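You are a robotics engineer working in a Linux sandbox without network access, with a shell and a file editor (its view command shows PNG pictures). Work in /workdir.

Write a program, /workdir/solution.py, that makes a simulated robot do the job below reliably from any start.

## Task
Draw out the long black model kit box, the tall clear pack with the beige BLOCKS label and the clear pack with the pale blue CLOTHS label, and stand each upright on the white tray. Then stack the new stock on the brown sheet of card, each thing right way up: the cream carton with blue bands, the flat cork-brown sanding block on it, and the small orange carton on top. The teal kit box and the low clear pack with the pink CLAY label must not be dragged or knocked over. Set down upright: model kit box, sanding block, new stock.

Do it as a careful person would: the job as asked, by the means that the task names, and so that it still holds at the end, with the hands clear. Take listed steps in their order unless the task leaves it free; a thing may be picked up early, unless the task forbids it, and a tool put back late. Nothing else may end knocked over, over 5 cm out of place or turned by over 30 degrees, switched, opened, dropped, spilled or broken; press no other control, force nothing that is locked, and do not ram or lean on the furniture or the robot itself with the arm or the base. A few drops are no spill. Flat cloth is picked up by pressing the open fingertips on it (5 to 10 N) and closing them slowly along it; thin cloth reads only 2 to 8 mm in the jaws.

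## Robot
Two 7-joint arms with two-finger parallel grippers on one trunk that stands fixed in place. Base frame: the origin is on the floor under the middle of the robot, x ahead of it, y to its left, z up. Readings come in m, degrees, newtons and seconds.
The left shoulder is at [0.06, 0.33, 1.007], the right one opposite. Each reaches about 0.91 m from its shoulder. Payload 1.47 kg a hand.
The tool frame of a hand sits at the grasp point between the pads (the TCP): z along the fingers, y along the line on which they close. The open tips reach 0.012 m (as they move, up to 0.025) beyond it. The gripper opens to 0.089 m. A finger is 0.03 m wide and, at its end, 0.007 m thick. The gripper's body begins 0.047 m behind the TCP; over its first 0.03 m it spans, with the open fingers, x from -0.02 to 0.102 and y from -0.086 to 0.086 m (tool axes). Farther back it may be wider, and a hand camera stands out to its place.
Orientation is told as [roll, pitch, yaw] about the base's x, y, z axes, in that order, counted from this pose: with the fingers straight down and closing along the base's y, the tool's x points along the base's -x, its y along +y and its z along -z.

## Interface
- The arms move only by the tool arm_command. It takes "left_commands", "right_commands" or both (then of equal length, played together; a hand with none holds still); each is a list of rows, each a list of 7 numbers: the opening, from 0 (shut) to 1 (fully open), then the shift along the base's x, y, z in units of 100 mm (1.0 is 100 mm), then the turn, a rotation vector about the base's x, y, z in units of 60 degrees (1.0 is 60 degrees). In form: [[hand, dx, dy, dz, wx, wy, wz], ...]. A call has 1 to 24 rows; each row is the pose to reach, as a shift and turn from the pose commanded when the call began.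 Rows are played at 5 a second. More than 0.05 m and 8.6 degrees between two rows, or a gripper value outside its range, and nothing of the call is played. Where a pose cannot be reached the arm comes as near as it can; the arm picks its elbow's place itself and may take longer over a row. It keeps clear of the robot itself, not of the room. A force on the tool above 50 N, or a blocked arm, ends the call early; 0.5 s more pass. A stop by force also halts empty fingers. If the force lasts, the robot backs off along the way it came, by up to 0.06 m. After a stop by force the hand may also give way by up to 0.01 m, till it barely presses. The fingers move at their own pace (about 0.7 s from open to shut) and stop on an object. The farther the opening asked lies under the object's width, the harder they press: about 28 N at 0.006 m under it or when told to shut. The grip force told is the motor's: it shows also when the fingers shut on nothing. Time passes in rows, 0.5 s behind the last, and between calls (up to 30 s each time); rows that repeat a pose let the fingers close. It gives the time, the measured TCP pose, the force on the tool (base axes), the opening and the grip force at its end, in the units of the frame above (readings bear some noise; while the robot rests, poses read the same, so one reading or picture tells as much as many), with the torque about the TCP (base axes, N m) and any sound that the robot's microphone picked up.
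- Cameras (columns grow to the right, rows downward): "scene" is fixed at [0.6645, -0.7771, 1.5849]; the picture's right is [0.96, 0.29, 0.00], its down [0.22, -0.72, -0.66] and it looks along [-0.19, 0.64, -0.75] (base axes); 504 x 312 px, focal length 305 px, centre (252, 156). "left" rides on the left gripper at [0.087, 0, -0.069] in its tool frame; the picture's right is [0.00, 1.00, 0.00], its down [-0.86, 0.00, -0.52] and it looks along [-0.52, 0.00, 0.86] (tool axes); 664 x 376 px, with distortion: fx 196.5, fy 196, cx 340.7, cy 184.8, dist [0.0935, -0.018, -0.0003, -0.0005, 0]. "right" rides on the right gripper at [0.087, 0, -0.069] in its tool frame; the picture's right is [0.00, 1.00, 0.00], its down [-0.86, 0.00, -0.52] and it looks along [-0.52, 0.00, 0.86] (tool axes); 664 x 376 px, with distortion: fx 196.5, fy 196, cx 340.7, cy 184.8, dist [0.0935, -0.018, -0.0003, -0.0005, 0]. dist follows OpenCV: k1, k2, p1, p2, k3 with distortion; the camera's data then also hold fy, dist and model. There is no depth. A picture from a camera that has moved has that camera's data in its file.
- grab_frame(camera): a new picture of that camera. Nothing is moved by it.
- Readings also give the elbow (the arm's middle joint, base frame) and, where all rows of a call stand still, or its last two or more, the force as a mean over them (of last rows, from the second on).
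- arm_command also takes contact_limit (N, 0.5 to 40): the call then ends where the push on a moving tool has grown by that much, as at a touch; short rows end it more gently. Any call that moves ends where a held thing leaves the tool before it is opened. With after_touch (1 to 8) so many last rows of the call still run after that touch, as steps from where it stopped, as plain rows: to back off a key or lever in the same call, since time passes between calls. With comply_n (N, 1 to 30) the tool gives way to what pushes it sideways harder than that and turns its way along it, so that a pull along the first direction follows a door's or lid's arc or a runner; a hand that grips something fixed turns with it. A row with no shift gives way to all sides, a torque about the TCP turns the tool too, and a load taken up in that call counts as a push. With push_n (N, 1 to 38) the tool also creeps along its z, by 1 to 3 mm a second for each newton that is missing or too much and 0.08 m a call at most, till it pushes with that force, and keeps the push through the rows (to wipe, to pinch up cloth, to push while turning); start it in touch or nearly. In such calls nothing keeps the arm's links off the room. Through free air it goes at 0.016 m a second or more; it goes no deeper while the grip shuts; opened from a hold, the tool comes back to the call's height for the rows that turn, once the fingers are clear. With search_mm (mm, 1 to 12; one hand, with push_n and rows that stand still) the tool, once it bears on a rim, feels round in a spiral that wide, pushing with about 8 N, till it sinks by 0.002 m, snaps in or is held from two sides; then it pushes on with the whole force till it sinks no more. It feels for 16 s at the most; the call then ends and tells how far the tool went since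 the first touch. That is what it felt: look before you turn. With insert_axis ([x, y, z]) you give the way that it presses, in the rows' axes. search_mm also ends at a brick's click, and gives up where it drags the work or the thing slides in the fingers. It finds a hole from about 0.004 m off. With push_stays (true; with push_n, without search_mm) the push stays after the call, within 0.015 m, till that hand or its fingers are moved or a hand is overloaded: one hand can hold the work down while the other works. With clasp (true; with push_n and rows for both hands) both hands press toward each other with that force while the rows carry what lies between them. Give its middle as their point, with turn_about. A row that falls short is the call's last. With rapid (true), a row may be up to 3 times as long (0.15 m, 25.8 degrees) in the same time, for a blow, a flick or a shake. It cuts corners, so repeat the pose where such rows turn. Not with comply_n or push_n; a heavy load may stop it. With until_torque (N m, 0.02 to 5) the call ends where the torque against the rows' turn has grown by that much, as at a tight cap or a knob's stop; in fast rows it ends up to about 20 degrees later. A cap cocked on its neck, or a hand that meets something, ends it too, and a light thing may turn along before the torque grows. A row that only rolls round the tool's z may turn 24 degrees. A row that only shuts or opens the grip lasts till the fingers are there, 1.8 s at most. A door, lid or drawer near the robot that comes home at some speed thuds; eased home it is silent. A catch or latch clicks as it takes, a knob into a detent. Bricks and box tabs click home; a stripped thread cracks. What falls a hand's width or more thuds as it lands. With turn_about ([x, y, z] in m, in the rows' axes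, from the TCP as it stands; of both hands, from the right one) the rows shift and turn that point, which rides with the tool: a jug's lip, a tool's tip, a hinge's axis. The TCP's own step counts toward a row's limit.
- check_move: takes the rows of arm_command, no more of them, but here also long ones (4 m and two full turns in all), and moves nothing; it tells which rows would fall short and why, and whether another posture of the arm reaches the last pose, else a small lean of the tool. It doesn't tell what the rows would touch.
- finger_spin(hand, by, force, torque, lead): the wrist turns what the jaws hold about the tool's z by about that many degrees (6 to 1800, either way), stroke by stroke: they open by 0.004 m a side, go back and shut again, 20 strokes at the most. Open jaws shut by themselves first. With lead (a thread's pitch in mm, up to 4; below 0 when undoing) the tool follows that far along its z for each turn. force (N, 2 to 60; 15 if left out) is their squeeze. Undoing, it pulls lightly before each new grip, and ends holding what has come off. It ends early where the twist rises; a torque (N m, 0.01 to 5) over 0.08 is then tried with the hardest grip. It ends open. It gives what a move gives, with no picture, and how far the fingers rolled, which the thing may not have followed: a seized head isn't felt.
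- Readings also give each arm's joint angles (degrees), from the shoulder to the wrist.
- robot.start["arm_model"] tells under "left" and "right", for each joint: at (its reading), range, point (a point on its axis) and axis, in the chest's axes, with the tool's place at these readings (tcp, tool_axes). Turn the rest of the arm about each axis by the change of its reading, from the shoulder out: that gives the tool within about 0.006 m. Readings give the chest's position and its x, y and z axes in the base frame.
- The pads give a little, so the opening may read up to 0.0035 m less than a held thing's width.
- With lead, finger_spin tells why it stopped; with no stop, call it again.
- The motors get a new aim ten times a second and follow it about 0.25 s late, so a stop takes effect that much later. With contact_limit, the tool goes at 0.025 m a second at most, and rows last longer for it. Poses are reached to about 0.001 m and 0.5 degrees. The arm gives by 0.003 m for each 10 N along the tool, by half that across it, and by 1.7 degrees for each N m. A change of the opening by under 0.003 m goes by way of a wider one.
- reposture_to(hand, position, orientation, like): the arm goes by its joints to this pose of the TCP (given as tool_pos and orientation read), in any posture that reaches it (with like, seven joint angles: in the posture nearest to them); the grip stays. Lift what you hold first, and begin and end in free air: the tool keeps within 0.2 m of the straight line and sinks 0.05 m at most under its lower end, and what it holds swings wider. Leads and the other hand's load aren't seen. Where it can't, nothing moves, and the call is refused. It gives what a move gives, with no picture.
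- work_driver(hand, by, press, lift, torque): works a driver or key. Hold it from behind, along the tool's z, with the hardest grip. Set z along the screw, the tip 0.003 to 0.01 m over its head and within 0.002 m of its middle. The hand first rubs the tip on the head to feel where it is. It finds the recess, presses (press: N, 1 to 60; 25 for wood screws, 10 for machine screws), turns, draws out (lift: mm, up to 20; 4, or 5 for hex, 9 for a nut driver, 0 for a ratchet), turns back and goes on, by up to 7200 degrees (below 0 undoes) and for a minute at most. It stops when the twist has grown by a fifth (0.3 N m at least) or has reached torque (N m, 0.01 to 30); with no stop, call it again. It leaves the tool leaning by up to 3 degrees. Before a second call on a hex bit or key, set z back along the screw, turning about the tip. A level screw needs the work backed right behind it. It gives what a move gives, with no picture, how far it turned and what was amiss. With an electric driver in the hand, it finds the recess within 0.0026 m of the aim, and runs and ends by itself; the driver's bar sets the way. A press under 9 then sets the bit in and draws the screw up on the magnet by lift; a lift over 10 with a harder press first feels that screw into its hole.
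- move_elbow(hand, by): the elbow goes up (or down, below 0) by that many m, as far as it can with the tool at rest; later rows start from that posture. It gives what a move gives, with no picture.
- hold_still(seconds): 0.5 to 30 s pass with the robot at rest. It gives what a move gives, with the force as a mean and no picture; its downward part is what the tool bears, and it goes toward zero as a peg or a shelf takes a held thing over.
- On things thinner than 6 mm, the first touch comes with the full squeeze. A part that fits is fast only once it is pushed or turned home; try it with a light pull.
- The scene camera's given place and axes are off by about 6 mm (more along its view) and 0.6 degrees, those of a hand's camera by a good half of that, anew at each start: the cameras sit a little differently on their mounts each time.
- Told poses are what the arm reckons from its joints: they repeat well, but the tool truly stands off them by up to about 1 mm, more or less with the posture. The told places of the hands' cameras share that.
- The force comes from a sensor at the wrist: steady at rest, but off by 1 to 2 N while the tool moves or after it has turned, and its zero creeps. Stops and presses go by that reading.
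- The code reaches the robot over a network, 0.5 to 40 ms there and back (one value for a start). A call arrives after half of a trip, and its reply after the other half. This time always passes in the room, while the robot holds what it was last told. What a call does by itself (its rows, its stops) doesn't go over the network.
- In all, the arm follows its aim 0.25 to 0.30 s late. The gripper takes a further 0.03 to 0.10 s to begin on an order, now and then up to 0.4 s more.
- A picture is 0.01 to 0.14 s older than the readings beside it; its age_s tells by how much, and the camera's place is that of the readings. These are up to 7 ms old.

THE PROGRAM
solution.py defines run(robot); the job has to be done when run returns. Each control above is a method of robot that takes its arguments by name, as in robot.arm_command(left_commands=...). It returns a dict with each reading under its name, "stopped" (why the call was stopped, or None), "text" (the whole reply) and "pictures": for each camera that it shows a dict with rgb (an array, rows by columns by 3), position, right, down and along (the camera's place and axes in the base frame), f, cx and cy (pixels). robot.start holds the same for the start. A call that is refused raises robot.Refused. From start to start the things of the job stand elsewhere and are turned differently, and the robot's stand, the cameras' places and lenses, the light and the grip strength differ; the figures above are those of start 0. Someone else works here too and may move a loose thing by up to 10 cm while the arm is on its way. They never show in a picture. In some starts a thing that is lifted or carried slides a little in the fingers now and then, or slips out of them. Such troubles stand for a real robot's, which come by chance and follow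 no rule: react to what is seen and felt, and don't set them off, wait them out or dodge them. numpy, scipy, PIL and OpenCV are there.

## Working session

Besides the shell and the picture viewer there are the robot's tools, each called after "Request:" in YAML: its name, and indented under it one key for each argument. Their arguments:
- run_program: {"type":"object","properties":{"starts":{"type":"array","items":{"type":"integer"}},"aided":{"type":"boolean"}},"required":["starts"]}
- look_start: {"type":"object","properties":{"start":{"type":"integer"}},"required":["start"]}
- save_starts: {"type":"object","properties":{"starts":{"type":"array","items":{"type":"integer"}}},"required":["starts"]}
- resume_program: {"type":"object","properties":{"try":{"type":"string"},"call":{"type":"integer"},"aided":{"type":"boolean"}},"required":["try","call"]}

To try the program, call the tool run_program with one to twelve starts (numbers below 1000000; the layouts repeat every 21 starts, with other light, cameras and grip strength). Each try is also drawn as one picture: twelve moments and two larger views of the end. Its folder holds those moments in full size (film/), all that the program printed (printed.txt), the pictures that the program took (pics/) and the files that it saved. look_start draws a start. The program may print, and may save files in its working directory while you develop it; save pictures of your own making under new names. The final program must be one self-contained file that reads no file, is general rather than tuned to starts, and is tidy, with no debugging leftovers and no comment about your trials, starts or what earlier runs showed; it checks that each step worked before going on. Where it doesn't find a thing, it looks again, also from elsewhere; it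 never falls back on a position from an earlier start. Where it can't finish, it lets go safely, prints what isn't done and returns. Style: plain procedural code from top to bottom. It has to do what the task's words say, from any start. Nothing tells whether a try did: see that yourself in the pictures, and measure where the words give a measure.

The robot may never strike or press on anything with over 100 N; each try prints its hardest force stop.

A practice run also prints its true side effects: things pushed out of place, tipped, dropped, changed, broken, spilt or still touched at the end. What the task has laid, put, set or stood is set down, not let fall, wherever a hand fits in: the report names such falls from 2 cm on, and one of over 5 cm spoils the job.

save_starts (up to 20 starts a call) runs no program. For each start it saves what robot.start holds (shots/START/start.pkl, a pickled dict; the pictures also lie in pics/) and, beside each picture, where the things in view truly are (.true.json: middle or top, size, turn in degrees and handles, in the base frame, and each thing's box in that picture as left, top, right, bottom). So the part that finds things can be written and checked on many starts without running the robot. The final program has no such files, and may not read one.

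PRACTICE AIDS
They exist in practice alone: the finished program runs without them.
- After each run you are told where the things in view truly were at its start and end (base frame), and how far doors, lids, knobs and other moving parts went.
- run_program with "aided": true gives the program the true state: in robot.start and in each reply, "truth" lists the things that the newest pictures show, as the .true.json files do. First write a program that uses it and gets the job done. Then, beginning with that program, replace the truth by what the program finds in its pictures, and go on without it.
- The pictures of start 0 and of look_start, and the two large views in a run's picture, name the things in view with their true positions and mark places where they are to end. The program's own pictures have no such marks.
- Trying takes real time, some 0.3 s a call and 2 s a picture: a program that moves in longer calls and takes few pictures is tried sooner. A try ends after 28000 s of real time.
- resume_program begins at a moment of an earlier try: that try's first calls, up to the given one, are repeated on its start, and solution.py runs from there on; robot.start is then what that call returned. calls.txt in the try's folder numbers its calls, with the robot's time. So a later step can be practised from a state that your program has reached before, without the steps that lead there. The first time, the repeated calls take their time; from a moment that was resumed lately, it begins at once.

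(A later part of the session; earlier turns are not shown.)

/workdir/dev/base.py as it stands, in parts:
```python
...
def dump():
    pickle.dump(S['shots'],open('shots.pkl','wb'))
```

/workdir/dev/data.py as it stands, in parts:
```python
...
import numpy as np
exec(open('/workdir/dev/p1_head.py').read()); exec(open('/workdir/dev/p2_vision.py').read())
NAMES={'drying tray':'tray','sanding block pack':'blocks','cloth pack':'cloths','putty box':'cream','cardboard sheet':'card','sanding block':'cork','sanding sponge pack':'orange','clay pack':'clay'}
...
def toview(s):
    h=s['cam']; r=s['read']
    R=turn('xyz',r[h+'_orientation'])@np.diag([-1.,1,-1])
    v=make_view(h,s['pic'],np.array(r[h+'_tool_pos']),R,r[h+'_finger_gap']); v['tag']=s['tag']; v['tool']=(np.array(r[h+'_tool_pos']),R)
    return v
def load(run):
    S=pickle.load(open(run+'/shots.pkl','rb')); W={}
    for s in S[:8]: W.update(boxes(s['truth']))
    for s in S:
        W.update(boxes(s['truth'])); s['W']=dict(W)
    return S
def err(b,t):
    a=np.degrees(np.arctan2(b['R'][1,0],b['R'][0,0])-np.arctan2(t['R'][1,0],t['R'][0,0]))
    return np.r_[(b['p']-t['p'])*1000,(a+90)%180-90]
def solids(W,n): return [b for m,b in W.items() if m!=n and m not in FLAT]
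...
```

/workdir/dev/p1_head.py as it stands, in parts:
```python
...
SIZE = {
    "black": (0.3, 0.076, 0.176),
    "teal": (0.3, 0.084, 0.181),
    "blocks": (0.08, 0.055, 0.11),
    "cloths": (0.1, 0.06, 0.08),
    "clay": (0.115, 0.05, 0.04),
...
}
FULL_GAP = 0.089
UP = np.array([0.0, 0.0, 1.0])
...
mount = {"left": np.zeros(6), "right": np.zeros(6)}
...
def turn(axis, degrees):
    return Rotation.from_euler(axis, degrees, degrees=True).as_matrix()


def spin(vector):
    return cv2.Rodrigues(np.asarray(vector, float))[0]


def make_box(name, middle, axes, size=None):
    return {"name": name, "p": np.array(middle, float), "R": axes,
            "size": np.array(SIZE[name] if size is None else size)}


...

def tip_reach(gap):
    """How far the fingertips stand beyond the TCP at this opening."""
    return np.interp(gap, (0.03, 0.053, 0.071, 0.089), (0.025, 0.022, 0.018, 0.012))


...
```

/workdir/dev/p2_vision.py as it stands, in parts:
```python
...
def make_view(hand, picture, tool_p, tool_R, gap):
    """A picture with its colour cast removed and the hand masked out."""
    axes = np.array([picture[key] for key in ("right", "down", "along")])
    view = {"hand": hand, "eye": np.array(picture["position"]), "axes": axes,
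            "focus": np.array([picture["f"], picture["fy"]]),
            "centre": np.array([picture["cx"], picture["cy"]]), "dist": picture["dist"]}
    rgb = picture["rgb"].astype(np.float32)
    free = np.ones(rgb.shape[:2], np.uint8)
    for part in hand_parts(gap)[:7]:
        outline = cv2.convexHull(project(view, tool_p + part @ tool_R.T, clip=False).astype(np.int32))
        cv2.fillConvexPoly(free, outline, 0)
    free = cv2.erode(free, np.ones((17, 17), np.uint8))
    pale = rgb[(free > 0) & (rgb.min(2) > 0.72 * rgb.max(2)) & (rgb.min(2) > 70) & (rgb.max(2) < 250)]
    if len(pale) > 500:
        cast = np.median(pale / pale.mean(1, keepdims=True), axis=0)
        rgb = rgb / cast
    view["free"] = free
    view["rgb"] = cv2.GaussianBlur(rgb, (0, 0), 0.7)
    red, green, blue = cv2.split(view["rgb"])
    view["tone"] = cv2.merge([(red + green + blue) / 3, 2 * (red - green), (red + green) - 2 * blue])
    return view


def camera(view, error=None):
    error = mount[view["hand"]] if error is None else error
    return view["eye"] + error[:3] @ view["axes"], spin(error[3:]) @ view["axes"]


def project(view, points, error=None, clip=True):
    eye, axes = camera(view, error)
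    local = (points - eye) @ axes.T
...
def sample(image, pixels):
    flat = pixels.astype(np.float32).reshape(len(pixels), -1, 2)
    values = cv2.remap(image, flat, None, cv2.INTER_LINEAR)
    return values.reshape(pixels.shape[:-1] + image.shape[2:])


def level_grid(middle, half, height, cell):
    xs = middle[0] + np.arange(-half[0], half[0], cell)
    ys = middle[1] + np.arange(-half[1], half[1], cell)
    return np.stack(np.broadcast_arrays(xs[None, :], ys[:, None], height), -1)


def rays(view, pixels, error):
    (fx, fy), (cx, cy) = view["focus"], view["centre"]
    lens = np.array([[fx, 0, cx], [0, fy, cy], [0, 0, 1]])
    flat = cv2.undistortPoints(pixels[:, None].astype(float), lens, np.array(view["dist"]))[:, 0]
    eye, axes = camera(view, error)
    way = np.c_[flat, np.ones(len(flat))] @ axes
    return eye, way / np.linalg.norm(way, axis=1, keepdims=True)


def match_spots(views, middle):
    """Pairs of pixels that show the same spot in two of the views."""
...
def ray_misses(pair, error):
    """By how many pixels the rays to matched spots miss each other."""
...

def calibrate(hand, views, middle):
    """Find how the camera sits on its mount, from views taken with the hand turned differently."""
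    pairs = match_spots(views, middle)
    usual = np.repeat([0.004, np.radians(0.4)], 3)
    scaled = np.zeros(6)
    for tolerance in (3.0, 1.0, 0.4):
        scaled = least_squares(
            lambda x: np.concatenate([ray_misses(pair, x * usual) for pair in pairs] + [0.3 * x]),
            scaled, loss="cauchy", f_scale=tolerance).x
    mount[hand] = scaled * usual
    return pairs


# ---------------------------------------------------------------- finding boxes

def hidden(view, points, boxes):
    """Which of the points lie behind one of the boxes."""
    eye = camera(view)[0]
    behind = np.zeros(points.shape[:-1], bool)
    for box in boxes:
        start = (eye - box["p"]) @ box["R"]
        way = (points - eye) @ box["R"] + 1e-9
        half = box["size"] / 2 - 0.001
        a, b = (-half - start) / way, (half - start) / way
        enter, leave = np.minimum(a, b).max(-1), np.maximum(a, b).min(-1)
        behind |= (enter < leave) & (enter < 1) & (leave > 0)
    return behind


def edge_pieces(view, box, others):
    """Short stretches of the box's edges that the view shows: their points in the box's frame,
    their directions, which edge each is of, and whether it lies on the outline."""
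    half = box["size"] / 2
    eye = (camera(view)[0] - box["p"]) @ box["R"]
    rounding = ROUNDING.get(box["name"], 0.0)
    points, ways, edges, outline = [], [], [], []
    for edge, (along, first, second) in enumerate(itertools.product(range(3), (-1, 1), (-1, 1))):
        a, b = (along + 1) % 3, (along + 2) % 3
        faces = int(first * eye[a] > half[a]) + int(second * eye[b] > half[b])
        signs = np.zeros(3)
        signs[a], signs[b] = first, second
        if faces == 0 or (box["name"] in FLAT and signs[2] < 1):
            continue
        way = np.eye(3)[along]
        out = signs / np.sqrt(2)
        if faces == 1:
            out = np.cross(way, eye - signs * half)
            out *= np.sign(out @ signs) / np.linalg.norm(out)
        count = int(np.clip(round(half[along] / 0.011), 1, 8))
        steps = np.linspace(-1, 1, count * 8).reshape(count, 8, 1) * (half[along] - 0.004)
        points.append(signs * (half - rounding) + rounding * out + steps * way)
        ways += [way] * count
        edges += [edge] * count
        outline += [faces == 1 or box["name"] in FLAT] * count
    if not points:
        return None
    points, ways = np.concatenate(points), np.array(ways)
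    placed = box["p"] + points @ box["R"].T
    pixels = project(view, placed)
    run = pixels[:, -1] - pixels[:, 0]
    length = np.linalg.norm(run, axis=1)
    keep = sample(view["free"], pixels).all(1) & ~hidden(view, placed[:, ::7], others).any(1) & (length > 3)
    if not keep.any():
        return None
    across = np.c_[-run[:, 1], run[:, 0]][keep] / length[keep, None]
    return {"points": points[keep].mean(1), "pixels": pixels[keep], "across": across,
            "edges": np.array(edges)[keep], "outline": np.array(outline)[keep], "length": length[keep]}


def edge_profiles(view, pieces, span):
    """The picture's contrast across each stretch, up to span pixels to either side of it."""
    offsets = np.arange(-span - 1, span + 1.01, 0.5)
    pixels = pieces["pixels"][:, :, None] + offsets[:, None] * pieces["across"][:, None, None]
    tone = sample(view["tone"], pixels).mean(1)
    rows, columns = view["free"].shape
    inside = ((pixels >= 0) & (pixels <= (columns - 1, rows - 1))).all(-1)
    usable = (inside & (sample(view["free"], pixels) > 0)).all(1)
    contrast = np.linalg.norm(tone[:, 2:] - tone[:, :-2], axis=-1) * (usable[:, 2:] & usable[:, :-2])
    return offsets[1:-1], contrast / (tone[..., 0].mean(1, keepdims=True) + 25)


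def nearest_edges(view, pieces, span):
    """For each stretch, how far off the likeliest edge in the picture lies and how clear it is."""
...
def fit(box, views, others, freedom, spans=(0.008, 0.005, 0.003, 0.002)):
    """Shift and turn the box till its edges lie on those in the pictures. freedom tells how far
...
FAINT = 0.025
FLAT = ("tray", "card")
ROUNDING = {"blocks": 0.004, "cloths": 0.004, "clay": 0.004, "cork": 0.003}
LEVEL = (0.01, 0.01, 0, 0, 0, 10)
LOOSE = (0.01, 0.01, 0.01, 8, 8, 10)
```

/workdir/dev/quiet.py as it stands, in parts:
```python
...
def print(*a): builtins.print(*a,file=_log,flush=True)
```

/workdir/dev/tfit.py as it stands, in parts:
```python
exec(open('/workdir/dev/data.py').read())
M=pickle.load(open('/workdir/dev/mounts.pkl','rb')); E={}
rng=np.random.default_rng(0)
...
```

```bash
cd /workdir; cat > dev/tsize.py <<'E'
exec(open('/workdir/dev/data.py').read())
M=pickle.load(open('/workdir/dev/mounts.pkl','rb')); Z={}; M2={}
names=list(SIZE)
for run in M:
    S=load(run); mount.update(M[run])
    for h in mount:
        vs=[(toview(s),s['W']) for s in S if s['cam']==h and s['tag'].split()[0] in('survey','find','above','pre','check','placed')]
        ex=np.zeros((len(names),3))
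        for it in range(2):
            obs=[]
            for v,W in vs:
                for n in W:
                    b=dict(W[n]); i=names.index(n); b['size']=b['size']+ex[i]; b['p']=b['p']+UP*ex[i,2]/2
                    d=np.linalg.norm(b['p']-v['eye'])
                    if d>.48: continue
                    pc=edge_pieces(v,b,solids(W,n))
                    if pc is None: continue
                    miss,clear=nearest_edges(v,pc,3.)
                    P=b['p']+pc['points']@b['R'].T; u0=project(v,P)
                    J=np.zeros((len(P),6+3*len(names)))
                    for k in range(6):
                        e=mount[h].copy(); e[k]+=1e-5; J[:,k]=((project(v,P,e)-u0)*pc['across']).sum(1)/1e-5
                    for k in range(3):
                        dP=(pc['points'][:,k]/b['size'][k]+(.5 if k==2 else 0))[:,None]*b['R'][:,k]*1e-5
                        J[:,6+3*i+k]=((project(v,P+dP)-u0)*pc['across']).sum(1)/1e-5
                    obs.append((J,miss,clear))
            J,m,c=map(np.concatenate,zip(*obs)); w=c
            pri=np.r_[[1/.004]*3,[1/.007]*3,np.concatenate([[1/.00005 if n in('black','teal','cream') else 1/.003]*2+[1/.00005 if n in('black','teal','cream','card') else 1/.003] for n in names])]
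            for _ in range(10):
                x=np.linalg.solve(J.T@(J*w[:,None])+np.diag(pri**2),J.T@(w*m)-pri**2*np.r_[mount[h],ex.ravel()]); w=c/(1+((m-J@x)/1.0)**2)**2
            mount[h]=mount[h]+x[:6]; ex+=x[6:].reshape(-1,3)
        print(run[-8:],h,(mount[h]-M[run][h])[:3]*1000,np.degrees(mount[h]-M[run][h])[3:],mount[h][:3]*1000)
        for i,n in enumerate(names):
            if (h=='left')==(n in('cream','cork','orange')): Z.setdefault(n,[]).append(ex[i]*1000)
    M2[run]=dict(mount)
for n in Z: print(n,np.mean(Z[n],0),np.std(Z[n],0))
pickle.dump(M2,open('/workdir/dev/mounts_true.pkl','wb'))
E
python3 dev/tsize.py
```

```text
4_start0 left [-0.86 -0.63  3.16] [ 0.  -0.1 -0.1] [-3.33 -2.64 -2.21]
4_start0 right [-1.2   1.65 -1.99] [-0.13 -0.08 -0.11] [-4.57  1.68 -4.12]
5_start1 left [-1.37 -1.36 -1.06] [ 0.32 -0.11  0.14] [-0.02  1.78  3.8 ]
5_start1 right [-2.    0.02 -1.22] [ 0.05 -0.17 -0.03] [-0.97  0.29  2.38]
_start11 left [ 0.91  0.43 -1.28] [-0.04 -0.08 -0.07] [ 3.79  2.87 -5.78]
_start11 right [-1.21  1.38 -0.83] [-0.03 -0.11  0.08] [-0.34  5.41  2.1 ]
_start14 left [-1.1  -0.38 -1.43] [ 0.13 -0.01  0.07] [-0.65 -0.38  0.7 ]
_start14 right [-0.39  1.16  1.28] [-0.08 -0.01  0.08] [3.38 2.95 2.41]
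_start16 left [ 0.51 -0.26 -1.04] [ 0.22 -0.05 -0.12] [ 1.32 -1.07 -1.55]
_start16 right [-0.71  1.72  0.82] [-0.17 -0.09  0.02] [1.06 3.83 2.52]
_start19 left [-0.39 -2.18 -0.73] [0.35 0.11 0.04] [-2.95 -2.54 -0.41]
_start19 right [-0.61 -1.66 -1.68] [-0.01 -0.05 -0.09] [ 2.35 -1.59 -3.31]
5_start2 left [-1.64  0.56 -0.13] [-0.12 -0.1   0.1 ] [ 0.7   1.45 -0.4 ]
5_start2 right [ 0.24 -0.4  -0.92] [-0.17 -0.19 -0.08] [-2.83  0.45  5.4 ]
5_start4 left [ 1.5  -1.48 -7.59] [ 0.6   0.22 -0.06] [-0.14 -0.26 -8.69]
5_start4 right [-2.01 -1.32 -0.89] [ 0.25 -0.07  0.05] [-5.46 -2.01 -1.91]
5_start7 left [-0.34  0.23  0.11] [-0.15 -0.12  0.02] [ 1.88 -1.8   1.81]
5_start7 right [0.02 1.   0.03] [-0.17 -0.02  0.02] [ 1.   -1.61  0.87]
5_start8 left [0.13 0.43 3.03] [-0.12  0.02 -0.24] [-0.18  1.75  4.49]
5_start8 right [-2.54 -1.42  5.17] [ 0.11 -0.28 -0.  ] [-0.84 -1.47  8.99]
cream [-0.01 -0.01 -0.  ] [0.01 0.   0.01]
cork [ 0.03  0.47 -2.21] [0.55 0.29 1.01]
orange [-1.37 -1.53 -1.28] [0.45 0.98 1.14]
black [-0.01 -0.02 -0.01] [0.01 0.01 0.01]
teal [-0.   -0.01  0.01] [0.   0.01 0.01]
blocks [1.73 1.71 2.13] [0.5  0.47 0.91]
cloths [2.17 2.37 2.02] [0.31 0.41 0.28]
clay [1.4  2.32 2.04] [0.44 0.53 0.78]
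tray [ 0.17 -0.54  0.79] [0.21 1.03 0.39]
card [-0.7   1.24 -0.01] [0.62 1.24 0.  ]
```

```bash
cd /workdir; cat > dev/tcol.py <<'E'
exec(open('/workdir/dev/data.py').read())
M=pickle.load(open('/workdir/dev/mounts_true.pkl','rb')); C={}
g=np.stack(np.meshgrid(np.linspace(-.42,.42,14),np.linspace(-.42,.42,14)),-1).reshape(-1,2)
for run in M:
    S=load(run); mount.update(M[run])
    for s in S:
        if s['tag'].split()[0] not in('survey','find','above','pre','check','placed'): continue
        v=toview(s); W=s['W']
        for n,b in W.items():
            if np.linalg.norm(b['p']-v['eye'])>.48: continue
            eye=(v['eye']-b['p'])@b['R']
            for ax in range(3):
                if abs(eye[ax])<b['size'][ax]/2+.04 or (n in FLAT and ax<2): continue
                q=np.insert(g,ax,.5*np.sign(eye[ax]),1)*b['size']; P=b['p']+q@b['R'].T; px=project(v,P)
                ok=(sample(v['free'],px)>0)&~hidden(v,P,solids(W,n))
                if ok.sum()>100: C.setdefault(n+(' top' if ax==2 else ' side'),[]).append(sample(v['rgb'],px)[ok])
im=np.full((900,1200,3),255,np.uint8)
for n in sorted(C):
    c=np.concatenate(C[n])+5; f=np.c_[np.log(c[:,0]/c[:,1]),np.log(c[:,1]/c[:,2]),c.mean(1)-5]
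    print(n.ljust(12),*[np.percentile(f[:,k],[2,10,30,50,70,90,98]).round(2 if k<2 else 0) for k in range(3)])
E
python3 dev/tcol.py
```

```text
black side   [-0.05 -0.01  0.01  0.03  0.07  0.17  0.25] [-0.15 -0.03 -0.    0.01  0.05  0.17  0.31] [  9.  15.  27.  36.  51.  82. 131.]
black top    [-0.03 -0.01  0.01  0.02  0.03  0.06  0.09] [-0.1  -0.07 -0.03 -0.01  0.01  0.08  0.31] [ 21.  26.  31.  39.  75. 117. 158.]
blocks side  [-0.01  0.    0.01  0.02  0.03  0.04  0.06] [-0.01 -0.    0.01  0.02  0.02  0.03  0.04] [100. 112. 123. 130. 139. 154. 180.]
blocks top   [-0.02 -0.01  0.01  0.01  0.03  0.05  0.07] [-0.04 -0.02 -0.01 -0.01  0.    0.01  0.02] [145. 156. 167. 174. 182. 198. 216.]
card top     [0.08 0.21 0.23 0.25 0.26 0.29 0.31] [0.08 0.26 0.29 0.31 0.34 0.38 0.44] [25. 36. 52. 62. 69. 79. 94.]
clay side    [-0.01  0.01  0.03  0.04  0.05  0.07  0.08] [-0.03 -0.01 -0.    0.    0.01  0.02  0.03] [ 98. 109. 121. 131. 144. 162. 183.]
clay top     [-0.02 -0.01  0.    0.02  0.04  0.07  0.09] [-0.05 -0.04 -0.02 -0.02 -0.01 -0.    0.  ] [145. 157. 168. 176. 185. 202. 227.]
cloths side  [-0.03 -0.02 -0.01 -0.    0.    0.01  0.03] [-0.05 -0.03 -0.02 -0.01 -0.    0.    0.01] [ 99. 108. 119. 128. 139. 154. 177.]
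cloths top   [-0.05 -0.04 -0.03 -0.02 -0.01  0.01  0.02] [-0.07 -0.06 -0.05 -0.04 -0.03 -0.01  0.  ] [146. 157. 169. 177. 186. 202. 225.]
cork side    [0.08 0.14 0.22 0.26 0.28 0.32 0.35] [0.05 0.14 0.26 0.35 0.39 0.45 0.52] [ 28.  38.  52.  63.  76. 100. 128.]
cork top     [0.21 0.23 0.25 0.27 0.28 0.3  0.32] [0.3  0.34 0.36 0.38 0.4  0.43 0.47] [ 62.  77.  97. 108. 121. 146. 168.]
cream side   [-0.09 -0.03 -0.01  0.01  0.02  0.03  0.07] [-0.09 -0.02  0.02  0.04  0.06  0.07  0.1 ] [ 64.  76.  93. 105. 116. 139. 159.]
cream top    [-0.28 -0.14 -0.02 -0.    0.01  0.03  0.04] [-0.27 -0.16 -0.01  0.02  0.04  0.06  0.08] [ 71.  99. 131. 154. 176. 206. 237.]
orange side  [0.   0.12 0.22 0.28 0.31 0.33 0.34] [-0.03  0.08  0.2   0.31  0.36  0.4   0.43] [ 42.  50.  61.  69.  79.  94. 107.]
orange top   [-0.22 -0.17  0.1   0.28  0.31  0.33  0.35] [-0.18 -0.14  0.07  0.36  0.39  0.43  0.44] [ 55.  73.  95. 108. 125. 154. 185.]
teal side    [-0.39 -0.27 -0.15 -0.08 -0.03  0.05  0.15] [-0.12 -0.09 -0.05 -0.02  0.    0.09  0.21] [ 21.  29.  39.  48.  66.  94. 127.]
teal top     [-0.35 -0.32 -0.28 -0.25 -0.18 -0.07  0.06] [-0.13 -0.12 -0.1  -0.09 -0.07 -0.02  0.19] [ 43.  52.  59.  65.  75. 131. 177.]
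tray top     [-0.01  0.    0.01  0.01  0.01  0.02  0.04] [-0.01 -0.01 -0.    0.    0.01  0.02  0.03] [ 57. 145. 195. 210. 221. 233. 254.]
```

```bash
cd /workdir; python3 - <<'E'
s=open('dev/p2_vision.py').read()
s=s[:s.index('\nFAINT = ')]
a=s.index('def calibrate'); b=s.index('# ---------------------------------------------------------------- finding boxes')
s=s[:a]+s[b:]
a=s.index('def rays('); b=s.index('# ---------------------------------------------------------------- finding boxes')
cal=s[a:b]; s=s[:a]+s[b:]
s=s.replace('''2 * blue])
    return view
''','''2 * blue])
    view["grain"] = grain(view["tone"])
    return view


def grain(tone):
    """Cosine and sine of twice the gradient's angle, fading to zero where the picture is flat."""
    dx, dy = cv2.Sobel(tone, -1, 1, 0, scale=1 / 8), cv2.Sobel(tone, -1, 0, 1, scale=1 / 8)
    xx, xy, yy = (dx * dx).sum(2), (dx * dy).sum(2), (dy * dy).sum(2)
    return cv2.merge([xx - yy, 2 * xy]) / (xx + yy + (FAINT * (tone[..., 0] + 25)) ** 2)[..., None]
''')
s=s.replace('''    half = box["size"] / 2
    eye = (camera''','''    half = box["size"] / 2 + (FILM if box["name"] in PACKS else 0.0)
    eye = (camera''')
s+='''

def likeness(name, rgb):
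    """From 0 to 1, how much each colour looks like the main colour of the thing."""
    red, green, blue = np.moveaxis(np.log(rgb + 5), -1, 0)
    warm, yellow, light = red - green, green - blue, rgb.mean(-1)
    if name == "teal":
        return np.interp(warm, (-0.12, -0.02), (1, 0)) * np.interp(yellow, (-0.25, -0.15), (0, 1))
    if name in ("card", "cork", "orange"):
        return np.interp(warm, (0.08, 0.18, 0.4, 0.55), (0, 1, 1, 0)) * np.interp(yellow, (0.05, 0.18), (0, 1))
    grey = np.interp(np.hypot(warm, yellow), (0.1, 0.22), (1, 0))
    if name == "black":
        return grey * np.interp(light, (60, 110), (1, 0))
    if name == "tray":
        return grey * np.interp(light, (100, 190), (0, 1))
    if name == "cream":
        return np.maximum(grey, warm < 0) * np.interp(light, (45, 75), (0, 1))
    return grey * np.interp(light, (70, 105), (0, 1))


def face_colours(view, box, others):
    """The colours seen on each face, by its axis and side, and the area of the face in pixels."""
    steps = np.linspace(-0.45, 0.45, 12)
    square = np.array(list(itertools.product(steps, steps)))
    eye = (camera(view)[0] - box["p"]) @ box["R"]
    faces = {}
    for axis in (2,) if box["name"] in FLAT else range(3):
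        side = int(np.sign(eye[axis]))
        sight = eye - side * np.eye(3)[axis] * box["size"] / 2
        slant = side * sight[axis] / np.linalg.norm(sight)
        if slant > 0.2:
            points = box["p"] + (np.insert(square, axis, side / 2, axis=1) * box["size"]) @ box["R"].T
            pixels = project(view, points)
            seen = (sample(view["free"], pixels) > 0) & ~hidden(view, points, others)
            area = np.prod(np.delete(box["size"], axis)) * slant * view["focus"][0] ** 2 / (sight @ sight)
            if seen.sum() > 10:
                faces[axis, side] = sample(view["rgb"], pixels)[seen], area * seen.mean()
    return faces


def blue_share(rgb):
    return np.mean(rgb[:, 2] + 5 > 1.2 * (rgb[:, 0] + 5))


def evidence(box, views, others):
    """From 0 to 1, how well the edges and colours in the views agree with the box."""
    agree, seen = np.zeros(12), np.zeros(12)
    faces = []
    for view in views:
        pieces = edge_pieces(view, box, others)
        if pieces is not None:
            x, y = pieces["across"].T
            along = sample(view["grain"], pieces["pixels"]).mean(1)
            weight = np.minimum(pieces["length"], 15) * np.where(pieces["outline"], 1.0, 0.5)
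            np.add.at(agree, pieces["edges"], weight * (along[:, 0] * (x * x - y * y) + along[:, 1] * 2 * x * y))
            np.add.at(seen, pieces["edges"], weight)
            faces += face_colours(view, box, others).values()
    if not faces:
        return 0.0
    edges = np.average(agree / (seen + 1e-9), weights=np.sqrt(seen)) * min(1.0, (seen > 5).sum() / 3)
    areas = np.sqrt([area for _, area in faces])
    colour = np.average([likeness(box["name"], rgb).mean() for rgb, _ in faces], weights=areas)
    blue = np.average([blue_share(rgb) for rgb, _ in faces], weights=areas)
    if box["name"] in BANDED:
        colour = (colour + blue * (box["name"] == "orange")) * np.interp(blue, (0, 0.04, 0.45, 0.7), (0.6, 1, 1, 0.5))
    elif box["name"] != "teal":
        colour -= blue
    DBG.update(edges=edges,colour=colour,blue=blue,per=agree/(seen+1e-9),seen=seen)
    return edges * min(1.0, colour / (0.6 if box["name"] in KITS else 0.9))


def sightings(name, axes, floor, middle, half, views, others, count):
    """The places within half of middle where the views show something like the top of the thing,
    lying with these axes (but turned any way) on a surface at the height floor."""
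    cell = 0.0025
    length, width, height = np.abs(axes) @ SIZE[name]
    margin = np.hypot(length, width) / 2
    grid = level_grid(middle, np.add(half, margin), floor + height, cell)
    sums, shown = np.zeros(grid.shape, np.float32), np.zeros(grid.shape[:2], np.float32)
    for view in views:
        pixels = project(view, grid)
        free = cv2.erode(sample(view["free"], pixels) * ~hidden(view, grid, others), np.ones((3, 3), np.uint8))
        sums[..., :2] += grain(sample(view["tone"], pixels)) * free[..., None]
        sums[..., 2] += likeness(name, sample(view["rgb"], pixels)) * free
        shown += free
    cosine, sine, colour = cv2.split(sums / (shown + 0.3)[..., None])
    steps = np.arange(-int(margin / cell) - 2, int(margin / cell) + 3) * cell
    x, y = np.meshgrid(steps, steps)
    yaws = np.arange(0, 180, 2 if margin > 0.1 else 4)
    scores = []
    for yaw in np.radians(yaws):
        end = np.abs(x * np.cos(yaw) + y * np.sin(yaw)) - length / 2
        side = np.abs(y * np.cos(yaw) - x * np.sin(yaw)) - width / 2
        ends, sides = np.exp(-(end / cell) ** 2) * (side < 0), np.exp(-(side / cell) ** 2) * (end < 0)
        inside = (np.maximum(end, side) < 0).astype(float)
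        edges = cv2.filter2D(cosine * np.float32(np.cos(2 * yaw)) + sine * np.float32(np.sin(2 * yaw)), -1,
                             ends / ends.sum() - sides / sides.sum())
        scores.append(edges * cv2.filter2D(colour, -1, inside / inside.sum()))
    score = np.max(scores, axis=0) * (np.abs(grid[..., :2] - middle[:2]) <= half).all(-1)
    best_yaw = yaws[np.argmax(scores, axis=0)]
    boxes = []
    for _ in range(4 * count):
        at = np.unravel_index(np.argmax(score), score.shape)
        if score[at] < 0.2 or len(boxes) == count:
            break
        box = make_box(name, grid[at] - UP * height / 2, turn("z", best_yaw[at]) @ axes)
        if all(separation(box, other) > -0.008 for other in others):
            boxes.append(box)
        score[np.linalg.norm(grid - grid[at], axis=-1) < 0.012] = 0
    return boxes


def best_of(guesses, views, others, freedom=LEVEL):
    """The guess that agrees best with the views once it is fitted, with that agreement as score."""
    fitted = [fit(guess, views, others, freedom) for guess in guesses]
    scored = [dict(box, score=evidence(box, views, others)) for box in fitted]
    return max(scored, key=lambda box: box["score"], default=None)


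# ---------------------------------------------------------------- camera mounts

'''+cal+'''def calibrate(hand, pairs, views=(), boxes=()):
    """Find how the camera sits on its mount, from spots matched between views with the hand turned
    differently and from the edges of boxes whose heights are known."""
    marks = []
    for view, (index, box) in itertools.product(views, enumerate(boxes)):
        pieces = edge_pieces(view, box, [other for other in boxes if other is not box and other["name"] not in FLAT])
        if pieces is not None:
            miss, clear = nearest_edges(view, pieces, 3.0)
            arms = pieces["points"] @ box["R"].T
            seen_at = project(view, box["p"] + arms) + miss[:, None] * pieces["across"]
            marks.append((view, index, arms, seen_at, 0.7 * np.sqrt(clear)[:, None] * pieces["across"]))
    usual = np.repeat([0.004, np.radians(0.4)], 3)

    def misses(x):
        error, shifts = x[:6] * usual, x[6:].reshape(-1, 3) * 0.01
        parts = [ray_misses(pair, error) for pair in pairs] + [0.3 * x]
        for view, index, arms, seen_at, across in marks:
            dx, dy, yaw = shifts[index]
            points = boxes[index]["p"] + (dx, dy, 0) + arms @ spin(10 * yaw * UP).T
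            parts.append(((project(view, points, error) - seen_at) * across).sum(1))
        return np.concatenate(parts)

    x = np.r_[mount[hand] / usual, np.zeros(3 * len(boxes))]
    for tolerance in (2.0, 0.5):
        x = least_squares(misses, x, loss="cauchy", f_scale=tolerance, ftol=1e-4).x
    mount[hand] = x[:6] * usual
'''
open('dev/p2_vision.py','w').write(s)
s=open('dev/p1_head.py').read()
s=s.replace('''FULL_GAP''','''FLAT = ("tray", "card")
KITS = ("black", "teal")
PACKS = ("blocks", "cloths", "clay")
BANDED = ("cream", "orange")
ROUNDING = {"blocks": 0.004, "cloths": 0.004, "clay": 0.004, "cork": 0.004, "orange": 0.002}
FILM = 0.001
FAINT = 0.025
LEVEL = (0.01, 0.01, 0, 0, 0, 10)
LOOSE = (0.01, 0.01, 0.01, 8, 8, 10)
DBG={}
FULL_GAP''',1)
s=s.replace('''def tip_reach''','''def separation(a, b):
    """The gap between two boxes; below zero where they overlap."""
    axes = np.r_[a["R"].T, b["R"].T]
    extent = np.abs(axes @ a["R"]) @ a["size"] / 2 + np.abs(axes @ b["R"]) @ b["size"] / 2
    return np.max(np.abs(axes @ (a["p"] - b["p"])) - extent)


def tip_reach''')
open('dev/p1_head.py','w').write(s)
E
cat > dev/tdet.py <<'E'
exec(open('/workdir/dev/data.py').read())
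M=pickle.load(open('/workdir/dev/mounts_true.pkl','rb')); E={}; Sc={}
for run in M:
    S=load(run); W=S[0]['W']; V={}; P={}; t0=time.time()
    for h,mid in(('left',(.55,.3)),('right',(.55,-.2))):
        mount[h]=np.zeros(6)
        V[h]=[toview(s) for s in S if s['cam']==h and s['tag']=='survey']
        P[h]=match_spots(V[h],mid); calibrate(h,P[h])
    F={}; t1=time.time()
    for n in('teal','black','blocks','cloths','clay','cream','cork','orange','tray','card'):
        vs=V['left'] if n in('cream','cork','orange') else V['left']+V['right'] if n in('teal','black','card') else V['right']
        mid={'cream':.4,'cork':.4,'orange':.4,'tray':-.3,'teal':.05,'black':.05,'card':0}.get(n,-.1)
        o=solids(F,n)
        c=sightings(n,np.eye(3),.804 if n in('teal','black','blocks','cloths','clay') else .8,np.array([.55,mid]),(.25,.33),vs,o,6)
        c=[best_of([g],vs,o) for g in c]; c.sort(key=lambda b:-b['score']); F[n]=c[0]
        wrong=[b['score'] for b in c if np.abs(err(b,W[n])).max()>8]; right=[b['score'] for b in c if np.abs(err(b,W[n])).max()<=8]
        Sc.setdefault(n,[]).append((max(right,default=0),max(wrong,default=0)))
    t2=time.time()
    for h in V:
        for _ in range(2):
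            bs=[fit(b,V[h],solids(F,n),LEVEL,(.004,.002)) for n,b in F.items()]
            calibrate(h,P[h],V[h],bs)
        d=mount[h]-M[run][h]; print(run[-8:],h,d[:3]*1000,np.degrees(d[3:]),round(t1-t0,1),round(t2-t1,1),round(time.time()-t2,1))
    for n in F:
        vs=V['left'] if n in('cream','cork','orange') else V['left']+V['right'] if n in('teal','black','card') else V['right']
        E.setdefault(n,[]).append(err(fit(F[n],vs,solids(F,n),LEVEL),W[n]))
for n in E: print(n.ljust(7),np.mean(E[n],0).round(1),np.std(E[n],0).round(1),np.abs(E[n]).max(0).round(1),'\n   ',*np.array(Sc[n]).T)
E
python3 dev/tdet.py
```

```text
4_start0 left [ 1.1  -0.06 -1.58] [0.01 0.13 0.  ] 2.5 16.3 1.7
4_start0 right [ 1.6  -0.98  0.76] [0.13 0.11 0.06] 2.5 16.3 4.1
5_start1 left [ 1.75  0.6  -2.43] [-0.07  0.15 -0.13] 2.8 15.5 2.9
5_start1 right [1.9  0.07 0.38] [-0.02  0.17  0.02] 2.8 15.5 4.8
_start11 left [-1.71  0.03 -1.2 ] [ 0.08 -0.01  0.09] 2.6 14.2 2.7
_start11 right [ 1.57 -0.72 -1.07] [ 0.01  0.17 -0.08] 2.6 14.2 4.6
_start14 left [ 0.81  0.82 -0.99] [-0.08 -0.02 -0.  ] 2.7 15.4 2.9
_start14 right [ 0.63 -1.54 -0.76] [ 0.11  0.05 -0.1 ] 2.7 15.4 4.9
_start16 left [-0.7   0.99 -2.  ] [-0.17  0.03  0.15] 2.3 15.0 1.9
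_start16 right [ 0.42 -2.29 -0.97] [ 0.26  0.06 -0.02] 2.3 15.0 3.9
_start19 left [ 1.47  0.66 -1.38] [-0.06  0.04 -0.02] 2.4 14.6 2.0
_start19 right [-0.32  1.5  -0.19] [ 0.05 -0.05  0.12] 2.4 14.6 3.8
5_start2 left [ 2.13 -1.33 -1.54] [ 0.29  0.17 -0.08] 2.5 13.9 1.4
5_start2 right [-0.65  0.74  0.14] [0.17 0.12 0.06] 2.5 13.9 3.6
5_start4 left [ 1.6  -0.41 -2.68] [0.04 0.17 0.06] 2.4 14.5 2.0
5_start4 right [ 1.51  0.44 -0.58] [-0.08  0.03 -0.01] 2.4 14.5 5.4
5_start7 left [ 1.21 -0.03 -0.71] [ 0.13  0.22 -0.04] 2.3 14.1 2.2
5_start7 right [-0.42 -1.34 -0.85] [ 0.23 -0.03  0.02] 2.3 14.1 4.1
5_start8 left [ 0.72 -1.35 -2.31] [0.19 0.08 0.2 ] 2.3 13.4 2.6
5_start8 right [ 1.55 -0.9  -1.56] [ 0.1   0.14 -0.02] 2.3 13.4 4.4
teal    [-0.2 -1.   0.5  0. ] [0.9 1.4 0.  0.2] [2.6 3.2 0.5 0.4] 
    [0.61 0.52 0.51 0.57 0.6  0.64 0.55 0.65 0.63 0.58] [0.47 0.39 0.33 0.42 0.4  0.46 0.41 0.41 0.44 0.35]
black   [0.2 0.5 0.  0. ] [1.4 1.1 0.  0.4] [2.4 2.3 0.  1. ] 
    [0.54 0.54 0.6  0.67 0.6  0.56 0.51 0.48 0.67 0.46] [0.37 0.32 0.25 0.37 0.42 0.36 0.28 0.3  0.32 0.25]
blocks  [ 0.1  0.2  0.  -0.4] [1.4 1.  0.  0.4] [2.5 2.3 0.  0.9] 
    [0.64 0.85 0.69 0.66 0.84 0.87 0.62 0.9  0.85 0.59] [0.35 0.56 0.47 0.45 0.4  0.47 0.38 0.37 0.49 0.33]
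cloths  [ 0.3  0.2  0.  -0.1] [1.4 1.  0.  0.4] [2.6 2.3 0.  0.8] 
    [0.76 0.92 0.79 0.72 0.88 0.82 0.77 0.93 0.82 0.75] [0.47 0.58 0.48 0.47 0.41 0.42 0.44 0.49 0.48 0.44]
clay    [-0.2 -2.7  1.   0. ] [1.4 1.2 0.  0.2] [2.8 4.5 1.  0.4] 
    [0.71 0.8  0.75 0.76 0.81 0.77 0.77 0.81 0.74 0.75] [0.44 0.53 0.49 0.48 0.57 0.48 0.44 0.54 0.5  0.45]
cream   [-0.1 -0.   0.   0.1] [0.8 1.2 0.  0.4] [1.4 2.1 0.  0.7] 
    [0.74 0.75 0.78 0.76 0.83 0.73 0.68 0.73 0.81 0.74] [0.53 0.43 0.46 0.5  0.45 0.4  0.53 0.44 0.48 0.43]
cork    [ 0.2  0.1  0.  -0.2] [0.8 1.5 0.  0.4] [1.4 2.9 0.  0.7] 
    [0.86 0.9  0.91 0.87 0.91 0.94 0.93 0.95 0.91 0.9 ] [0.48 0.58 0.46 0.5  0.49 0.45 0.53 0.6  0.42 0.51]
orange  [-0.   0.3  0.5  0. ] [0.9 1.4 0.  0.4] [1.4 3.3 0.5 0.5] 
    [0.78 0.8  0.74 0.84 0.68 0.78 0.77 0.81 0.84 0.77] [0.33 0.44 0.17 0.43 0.37 0.36 0.32 0.26 0.37 0.31]
tray    [-0.5  0.4  0.5 -0.1] [1.1 2.2 0.  0.3] [2.5 5.8 0.5 0.7] 
    [0.77 0.84 0.75 0.73 0.83 0.84 0.81 0.86 0.8  0.87] [0.56 0.66 0.54 0.64 0.69 0.66 0.61 0.72 0.58 0.8 ]
card    [ 0.1  0.4  0.  -0. ] [1.3 1.6 0.  0.3] [2.2 3.1 0.  0.4] 
    [0.85 0.72 0.84 0.94 0.85 0.96 0.95 0.93 0.75 0.92] [0.   0.   0.16 0.18 0.   0.   0.   0.   0.18 0.  ]
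```

```bash
cd /workdir; python3 - <<'E'
import pickle
S=pickle.load(open('runs/005_start7/shots.pkl','rb'))
for s in S[-3:]:
    print(s['tag'],{k:v for k,v in s['read'].items() if not k.startswith(('left','chest')) and 'ft_' not in k and 'finger' not in k})
s=open('dev/p2_vision.py').read()
s=s.replace('''    points, ways, edges, outline = [], [], [], []''','''    points, edges, outline = [], [], []''')
s=s.replace('''        ways += [way] * count
''','')
s=s.replace('''    points, ways = np.concatenate(points), np.array(ways)''','''    points = np.concatenate(points)''')
s=s.replace('''    their directions, which edge''','''    their outward normals in the picture, which edge''')
s=s.replace('''    return {"points": points[keep]''','''    middles = placed[keep].mean(1)
    outward = project(view, middles + 0.01 * (middles - box["p"])) - project(view, middles)
    across *= np.where((across * outward).sum(1) < 0, -1, 1)[:, None]
    return {"name": box["name"], "points": points[keep]''')
s=s.replace('''    return offsets[1:-1], contrast /''','''    if pieces["name"] == "tray":
        contrast *= np.where(tone[:, 2:, 0] < tone[:, :-2, 0], 1.0, 0.1)
    return offsets[1:-1], contrast /''')
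open('dev/p2_vision.py','w').write(s)
E
cat > dev/tone.py <<'E'
exec(open('/workdir/dev/data.py').read())
M=pickle.load(open('/workdir/dev/mounts_true.pkl','rb')); E={}; F={}; X=[]
rng=np.random.default_rng(0)
for run in M:
    S=load(run); mount.update(M[run])
    W=S[0]['W']; vs=[toview(s) for s in S[4:8]]
    for k in range(3): X.append(err(fit(dict(W['tray'],p=W['tray']['p']+np.r_[rng.normal(size=2)*.003,0]),vs,solids(W,'tray'),LEVEL),W['tray']))
    for s in S:
        t=s['tag'].split()
        if t[0] in('pre','at','placed','find','over'):
            n=t[1].replace('carton','cream'); W=s['W']; v=toview(s)
            if t[0]=='over': n={'cream':'card','cork':'cream','orange':'cork'}.get(n,'tray')
            b=best_of([W[n]],[v],solids(W,n)); E.setdefault(s['tag'],[]).append(b['score'])
            for k in range(8):
                a=rng.uniform(0,6.3); g=dict(W[n],p=W[n]['p']+rng.uniform(.02,.08)*np.array([np.cos(a),np.sin(a),0]))
                b=best_of([g],[v],solids(W,n))
                if np.abs(err(b,W[n])).max()>8: F.setdefault(s['tag'],[]).append(b['score'])
print('tray',np.std(X,0),np.abs(X).max(0))
for n in sorted(E): print(n.ljust(16),np.percentile(E[n],[0,20,50,100]),np.percentile(F[n],[50,90,100]))
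E
python3 dev/tone.py
```

```text
find blocks {'stopped': None, 't': 72.7, 'right_tool_pos': [0.6426, -0.1555, 1.0588], 'right_orientation': [0.2, 14.5, 179.9], 'right_joint angles': [43.8, 16.5, -30.3, 87.7, 4.6, 64.0, 14.2], 'right_elbow': [0.1699, -0.262, 1.275], "right joints allow a turn about the tool's z of": [190.0, -190.0]}
above blocks {'stopped': None, 't': 75.3, 'right_tool_pos': [0.69, -0.1555, 1.0605], 'right_orientation': [-0.4, 0.4, 136.3], 'right_joint angles': [20.5, 54.4, -26.3, 20.6, 22.0, 106.1, 54.9], 'right_elbow': [0.317, -0.2591, 1.1392], "right joints allow a turn about the tool's z of": [0.0, 0.0]}
pre blocks {'stopped': None, 't': 76.2, 'right_tool_pos': [0.6935, -0.1539, 1.0083], 'right_orientation': [-0.4, 0.1, 136.1], 'right_joint angles': [13.3, 71.1, -25.4, -4.5, 26.3, 112.5, 59.3], 'right_elbow': [0.3498, -0.2849, 1.0569], 'right hand out of reach, approached as far as the arm can': 'row 2 (row 2: joint 4 at its end (1 is at the shoulder); short by 0.011 m and 0.0 degrees)', "right joints allow a turn about the tool's z of": [110.0, -230.0]}
tray [0.62 0.73 0.   0.06] [1.78 2.25 0.   0.12]
at blocks        [0.59 0.62 0.71 0.95] [0.03 0.18 0.41]
at carton        [0.2  0.41 0.49 0.82] [0.06 0.22 0.28]
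at cloths        [0.51 0.59 0.62 0.85] [0.03 0.21 0.29]
at cork          [0.81 0.84 0.86 0.92] [0.02 0.21 0.53]
at orange        [0.65 0.66 0.84 0.9 ] [0.01 0.27 0.79]
find blocks      [0.82 0.84 0.9  0.98] [0.01 0.18 0.39]
find carton      [0.76 0.79 0.86 0.91] [0.08 0.3  0.47]
find cloths      [0.89 0.9  0.92 0.98] [0.07 0.37 0.55]
find cork        [0.92 0.94 0.95 0.97] [0.01 0.21 0.5 ]
find orange      [0.67 0.78 0.82 0.87] [0.   0.14 0.34]
over black       [0. 0. 0. 0.] [0.   0.   0.03]
over blocks      [0.1  0.16 0.19 0.35] [0.02 0.1  0.25]
over carton      [0.28 0.29 0.31 0.32] [0.05 0.26 0.31]
over cloths      [0.05 0.05 0.06 0.09] [0.   0.06 0.11]
over cork        [0.93 0.95 0.96 0.96] [0.04 0.21 0.3 ]
over orange      [0.83 0.88 0.89 0.91] [0.07 0.3  0.54]
placed black     [0.62 0.75 0.84 0.85] [0.12 0.37 0.74]
placed blocks    [0.54 0.54 0.57 0.63] [0.1  0.38 0.55]
placed carton    [0.91 0.94 0.94 0.95] [0.06 0.29 0.41]
placed cloths    [0.72 0.73 0.74 0.77] [0.08 0.33 0.46]
placed cork      [0.   0.81 0.82 0.83] [0.05 0.29 0.44]
placed orange    [0.5  0.71 0.78 0.89] [0.01 0.23 0.61]
pre black        [0.61 0.66 0.74 0.85] [0.12 0.32 0.63]
pre blocks       [0.6  0.65 0.7  0.86] [0.03 0.15 0.28]
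pre carton       [0.61 0.78 0.82 0.87] [0.1  0.22 0.52]
pre cloths       [0.63 0.64 0.67 0.82] [0.04 0.17 0.32]
pre cork         [0.83 0.85 0.88 0.92] [0.01 0.24 0.54]
pre orange       [0.65 0.78 0.81 0.92] [0.02 0.14 0.36]
```

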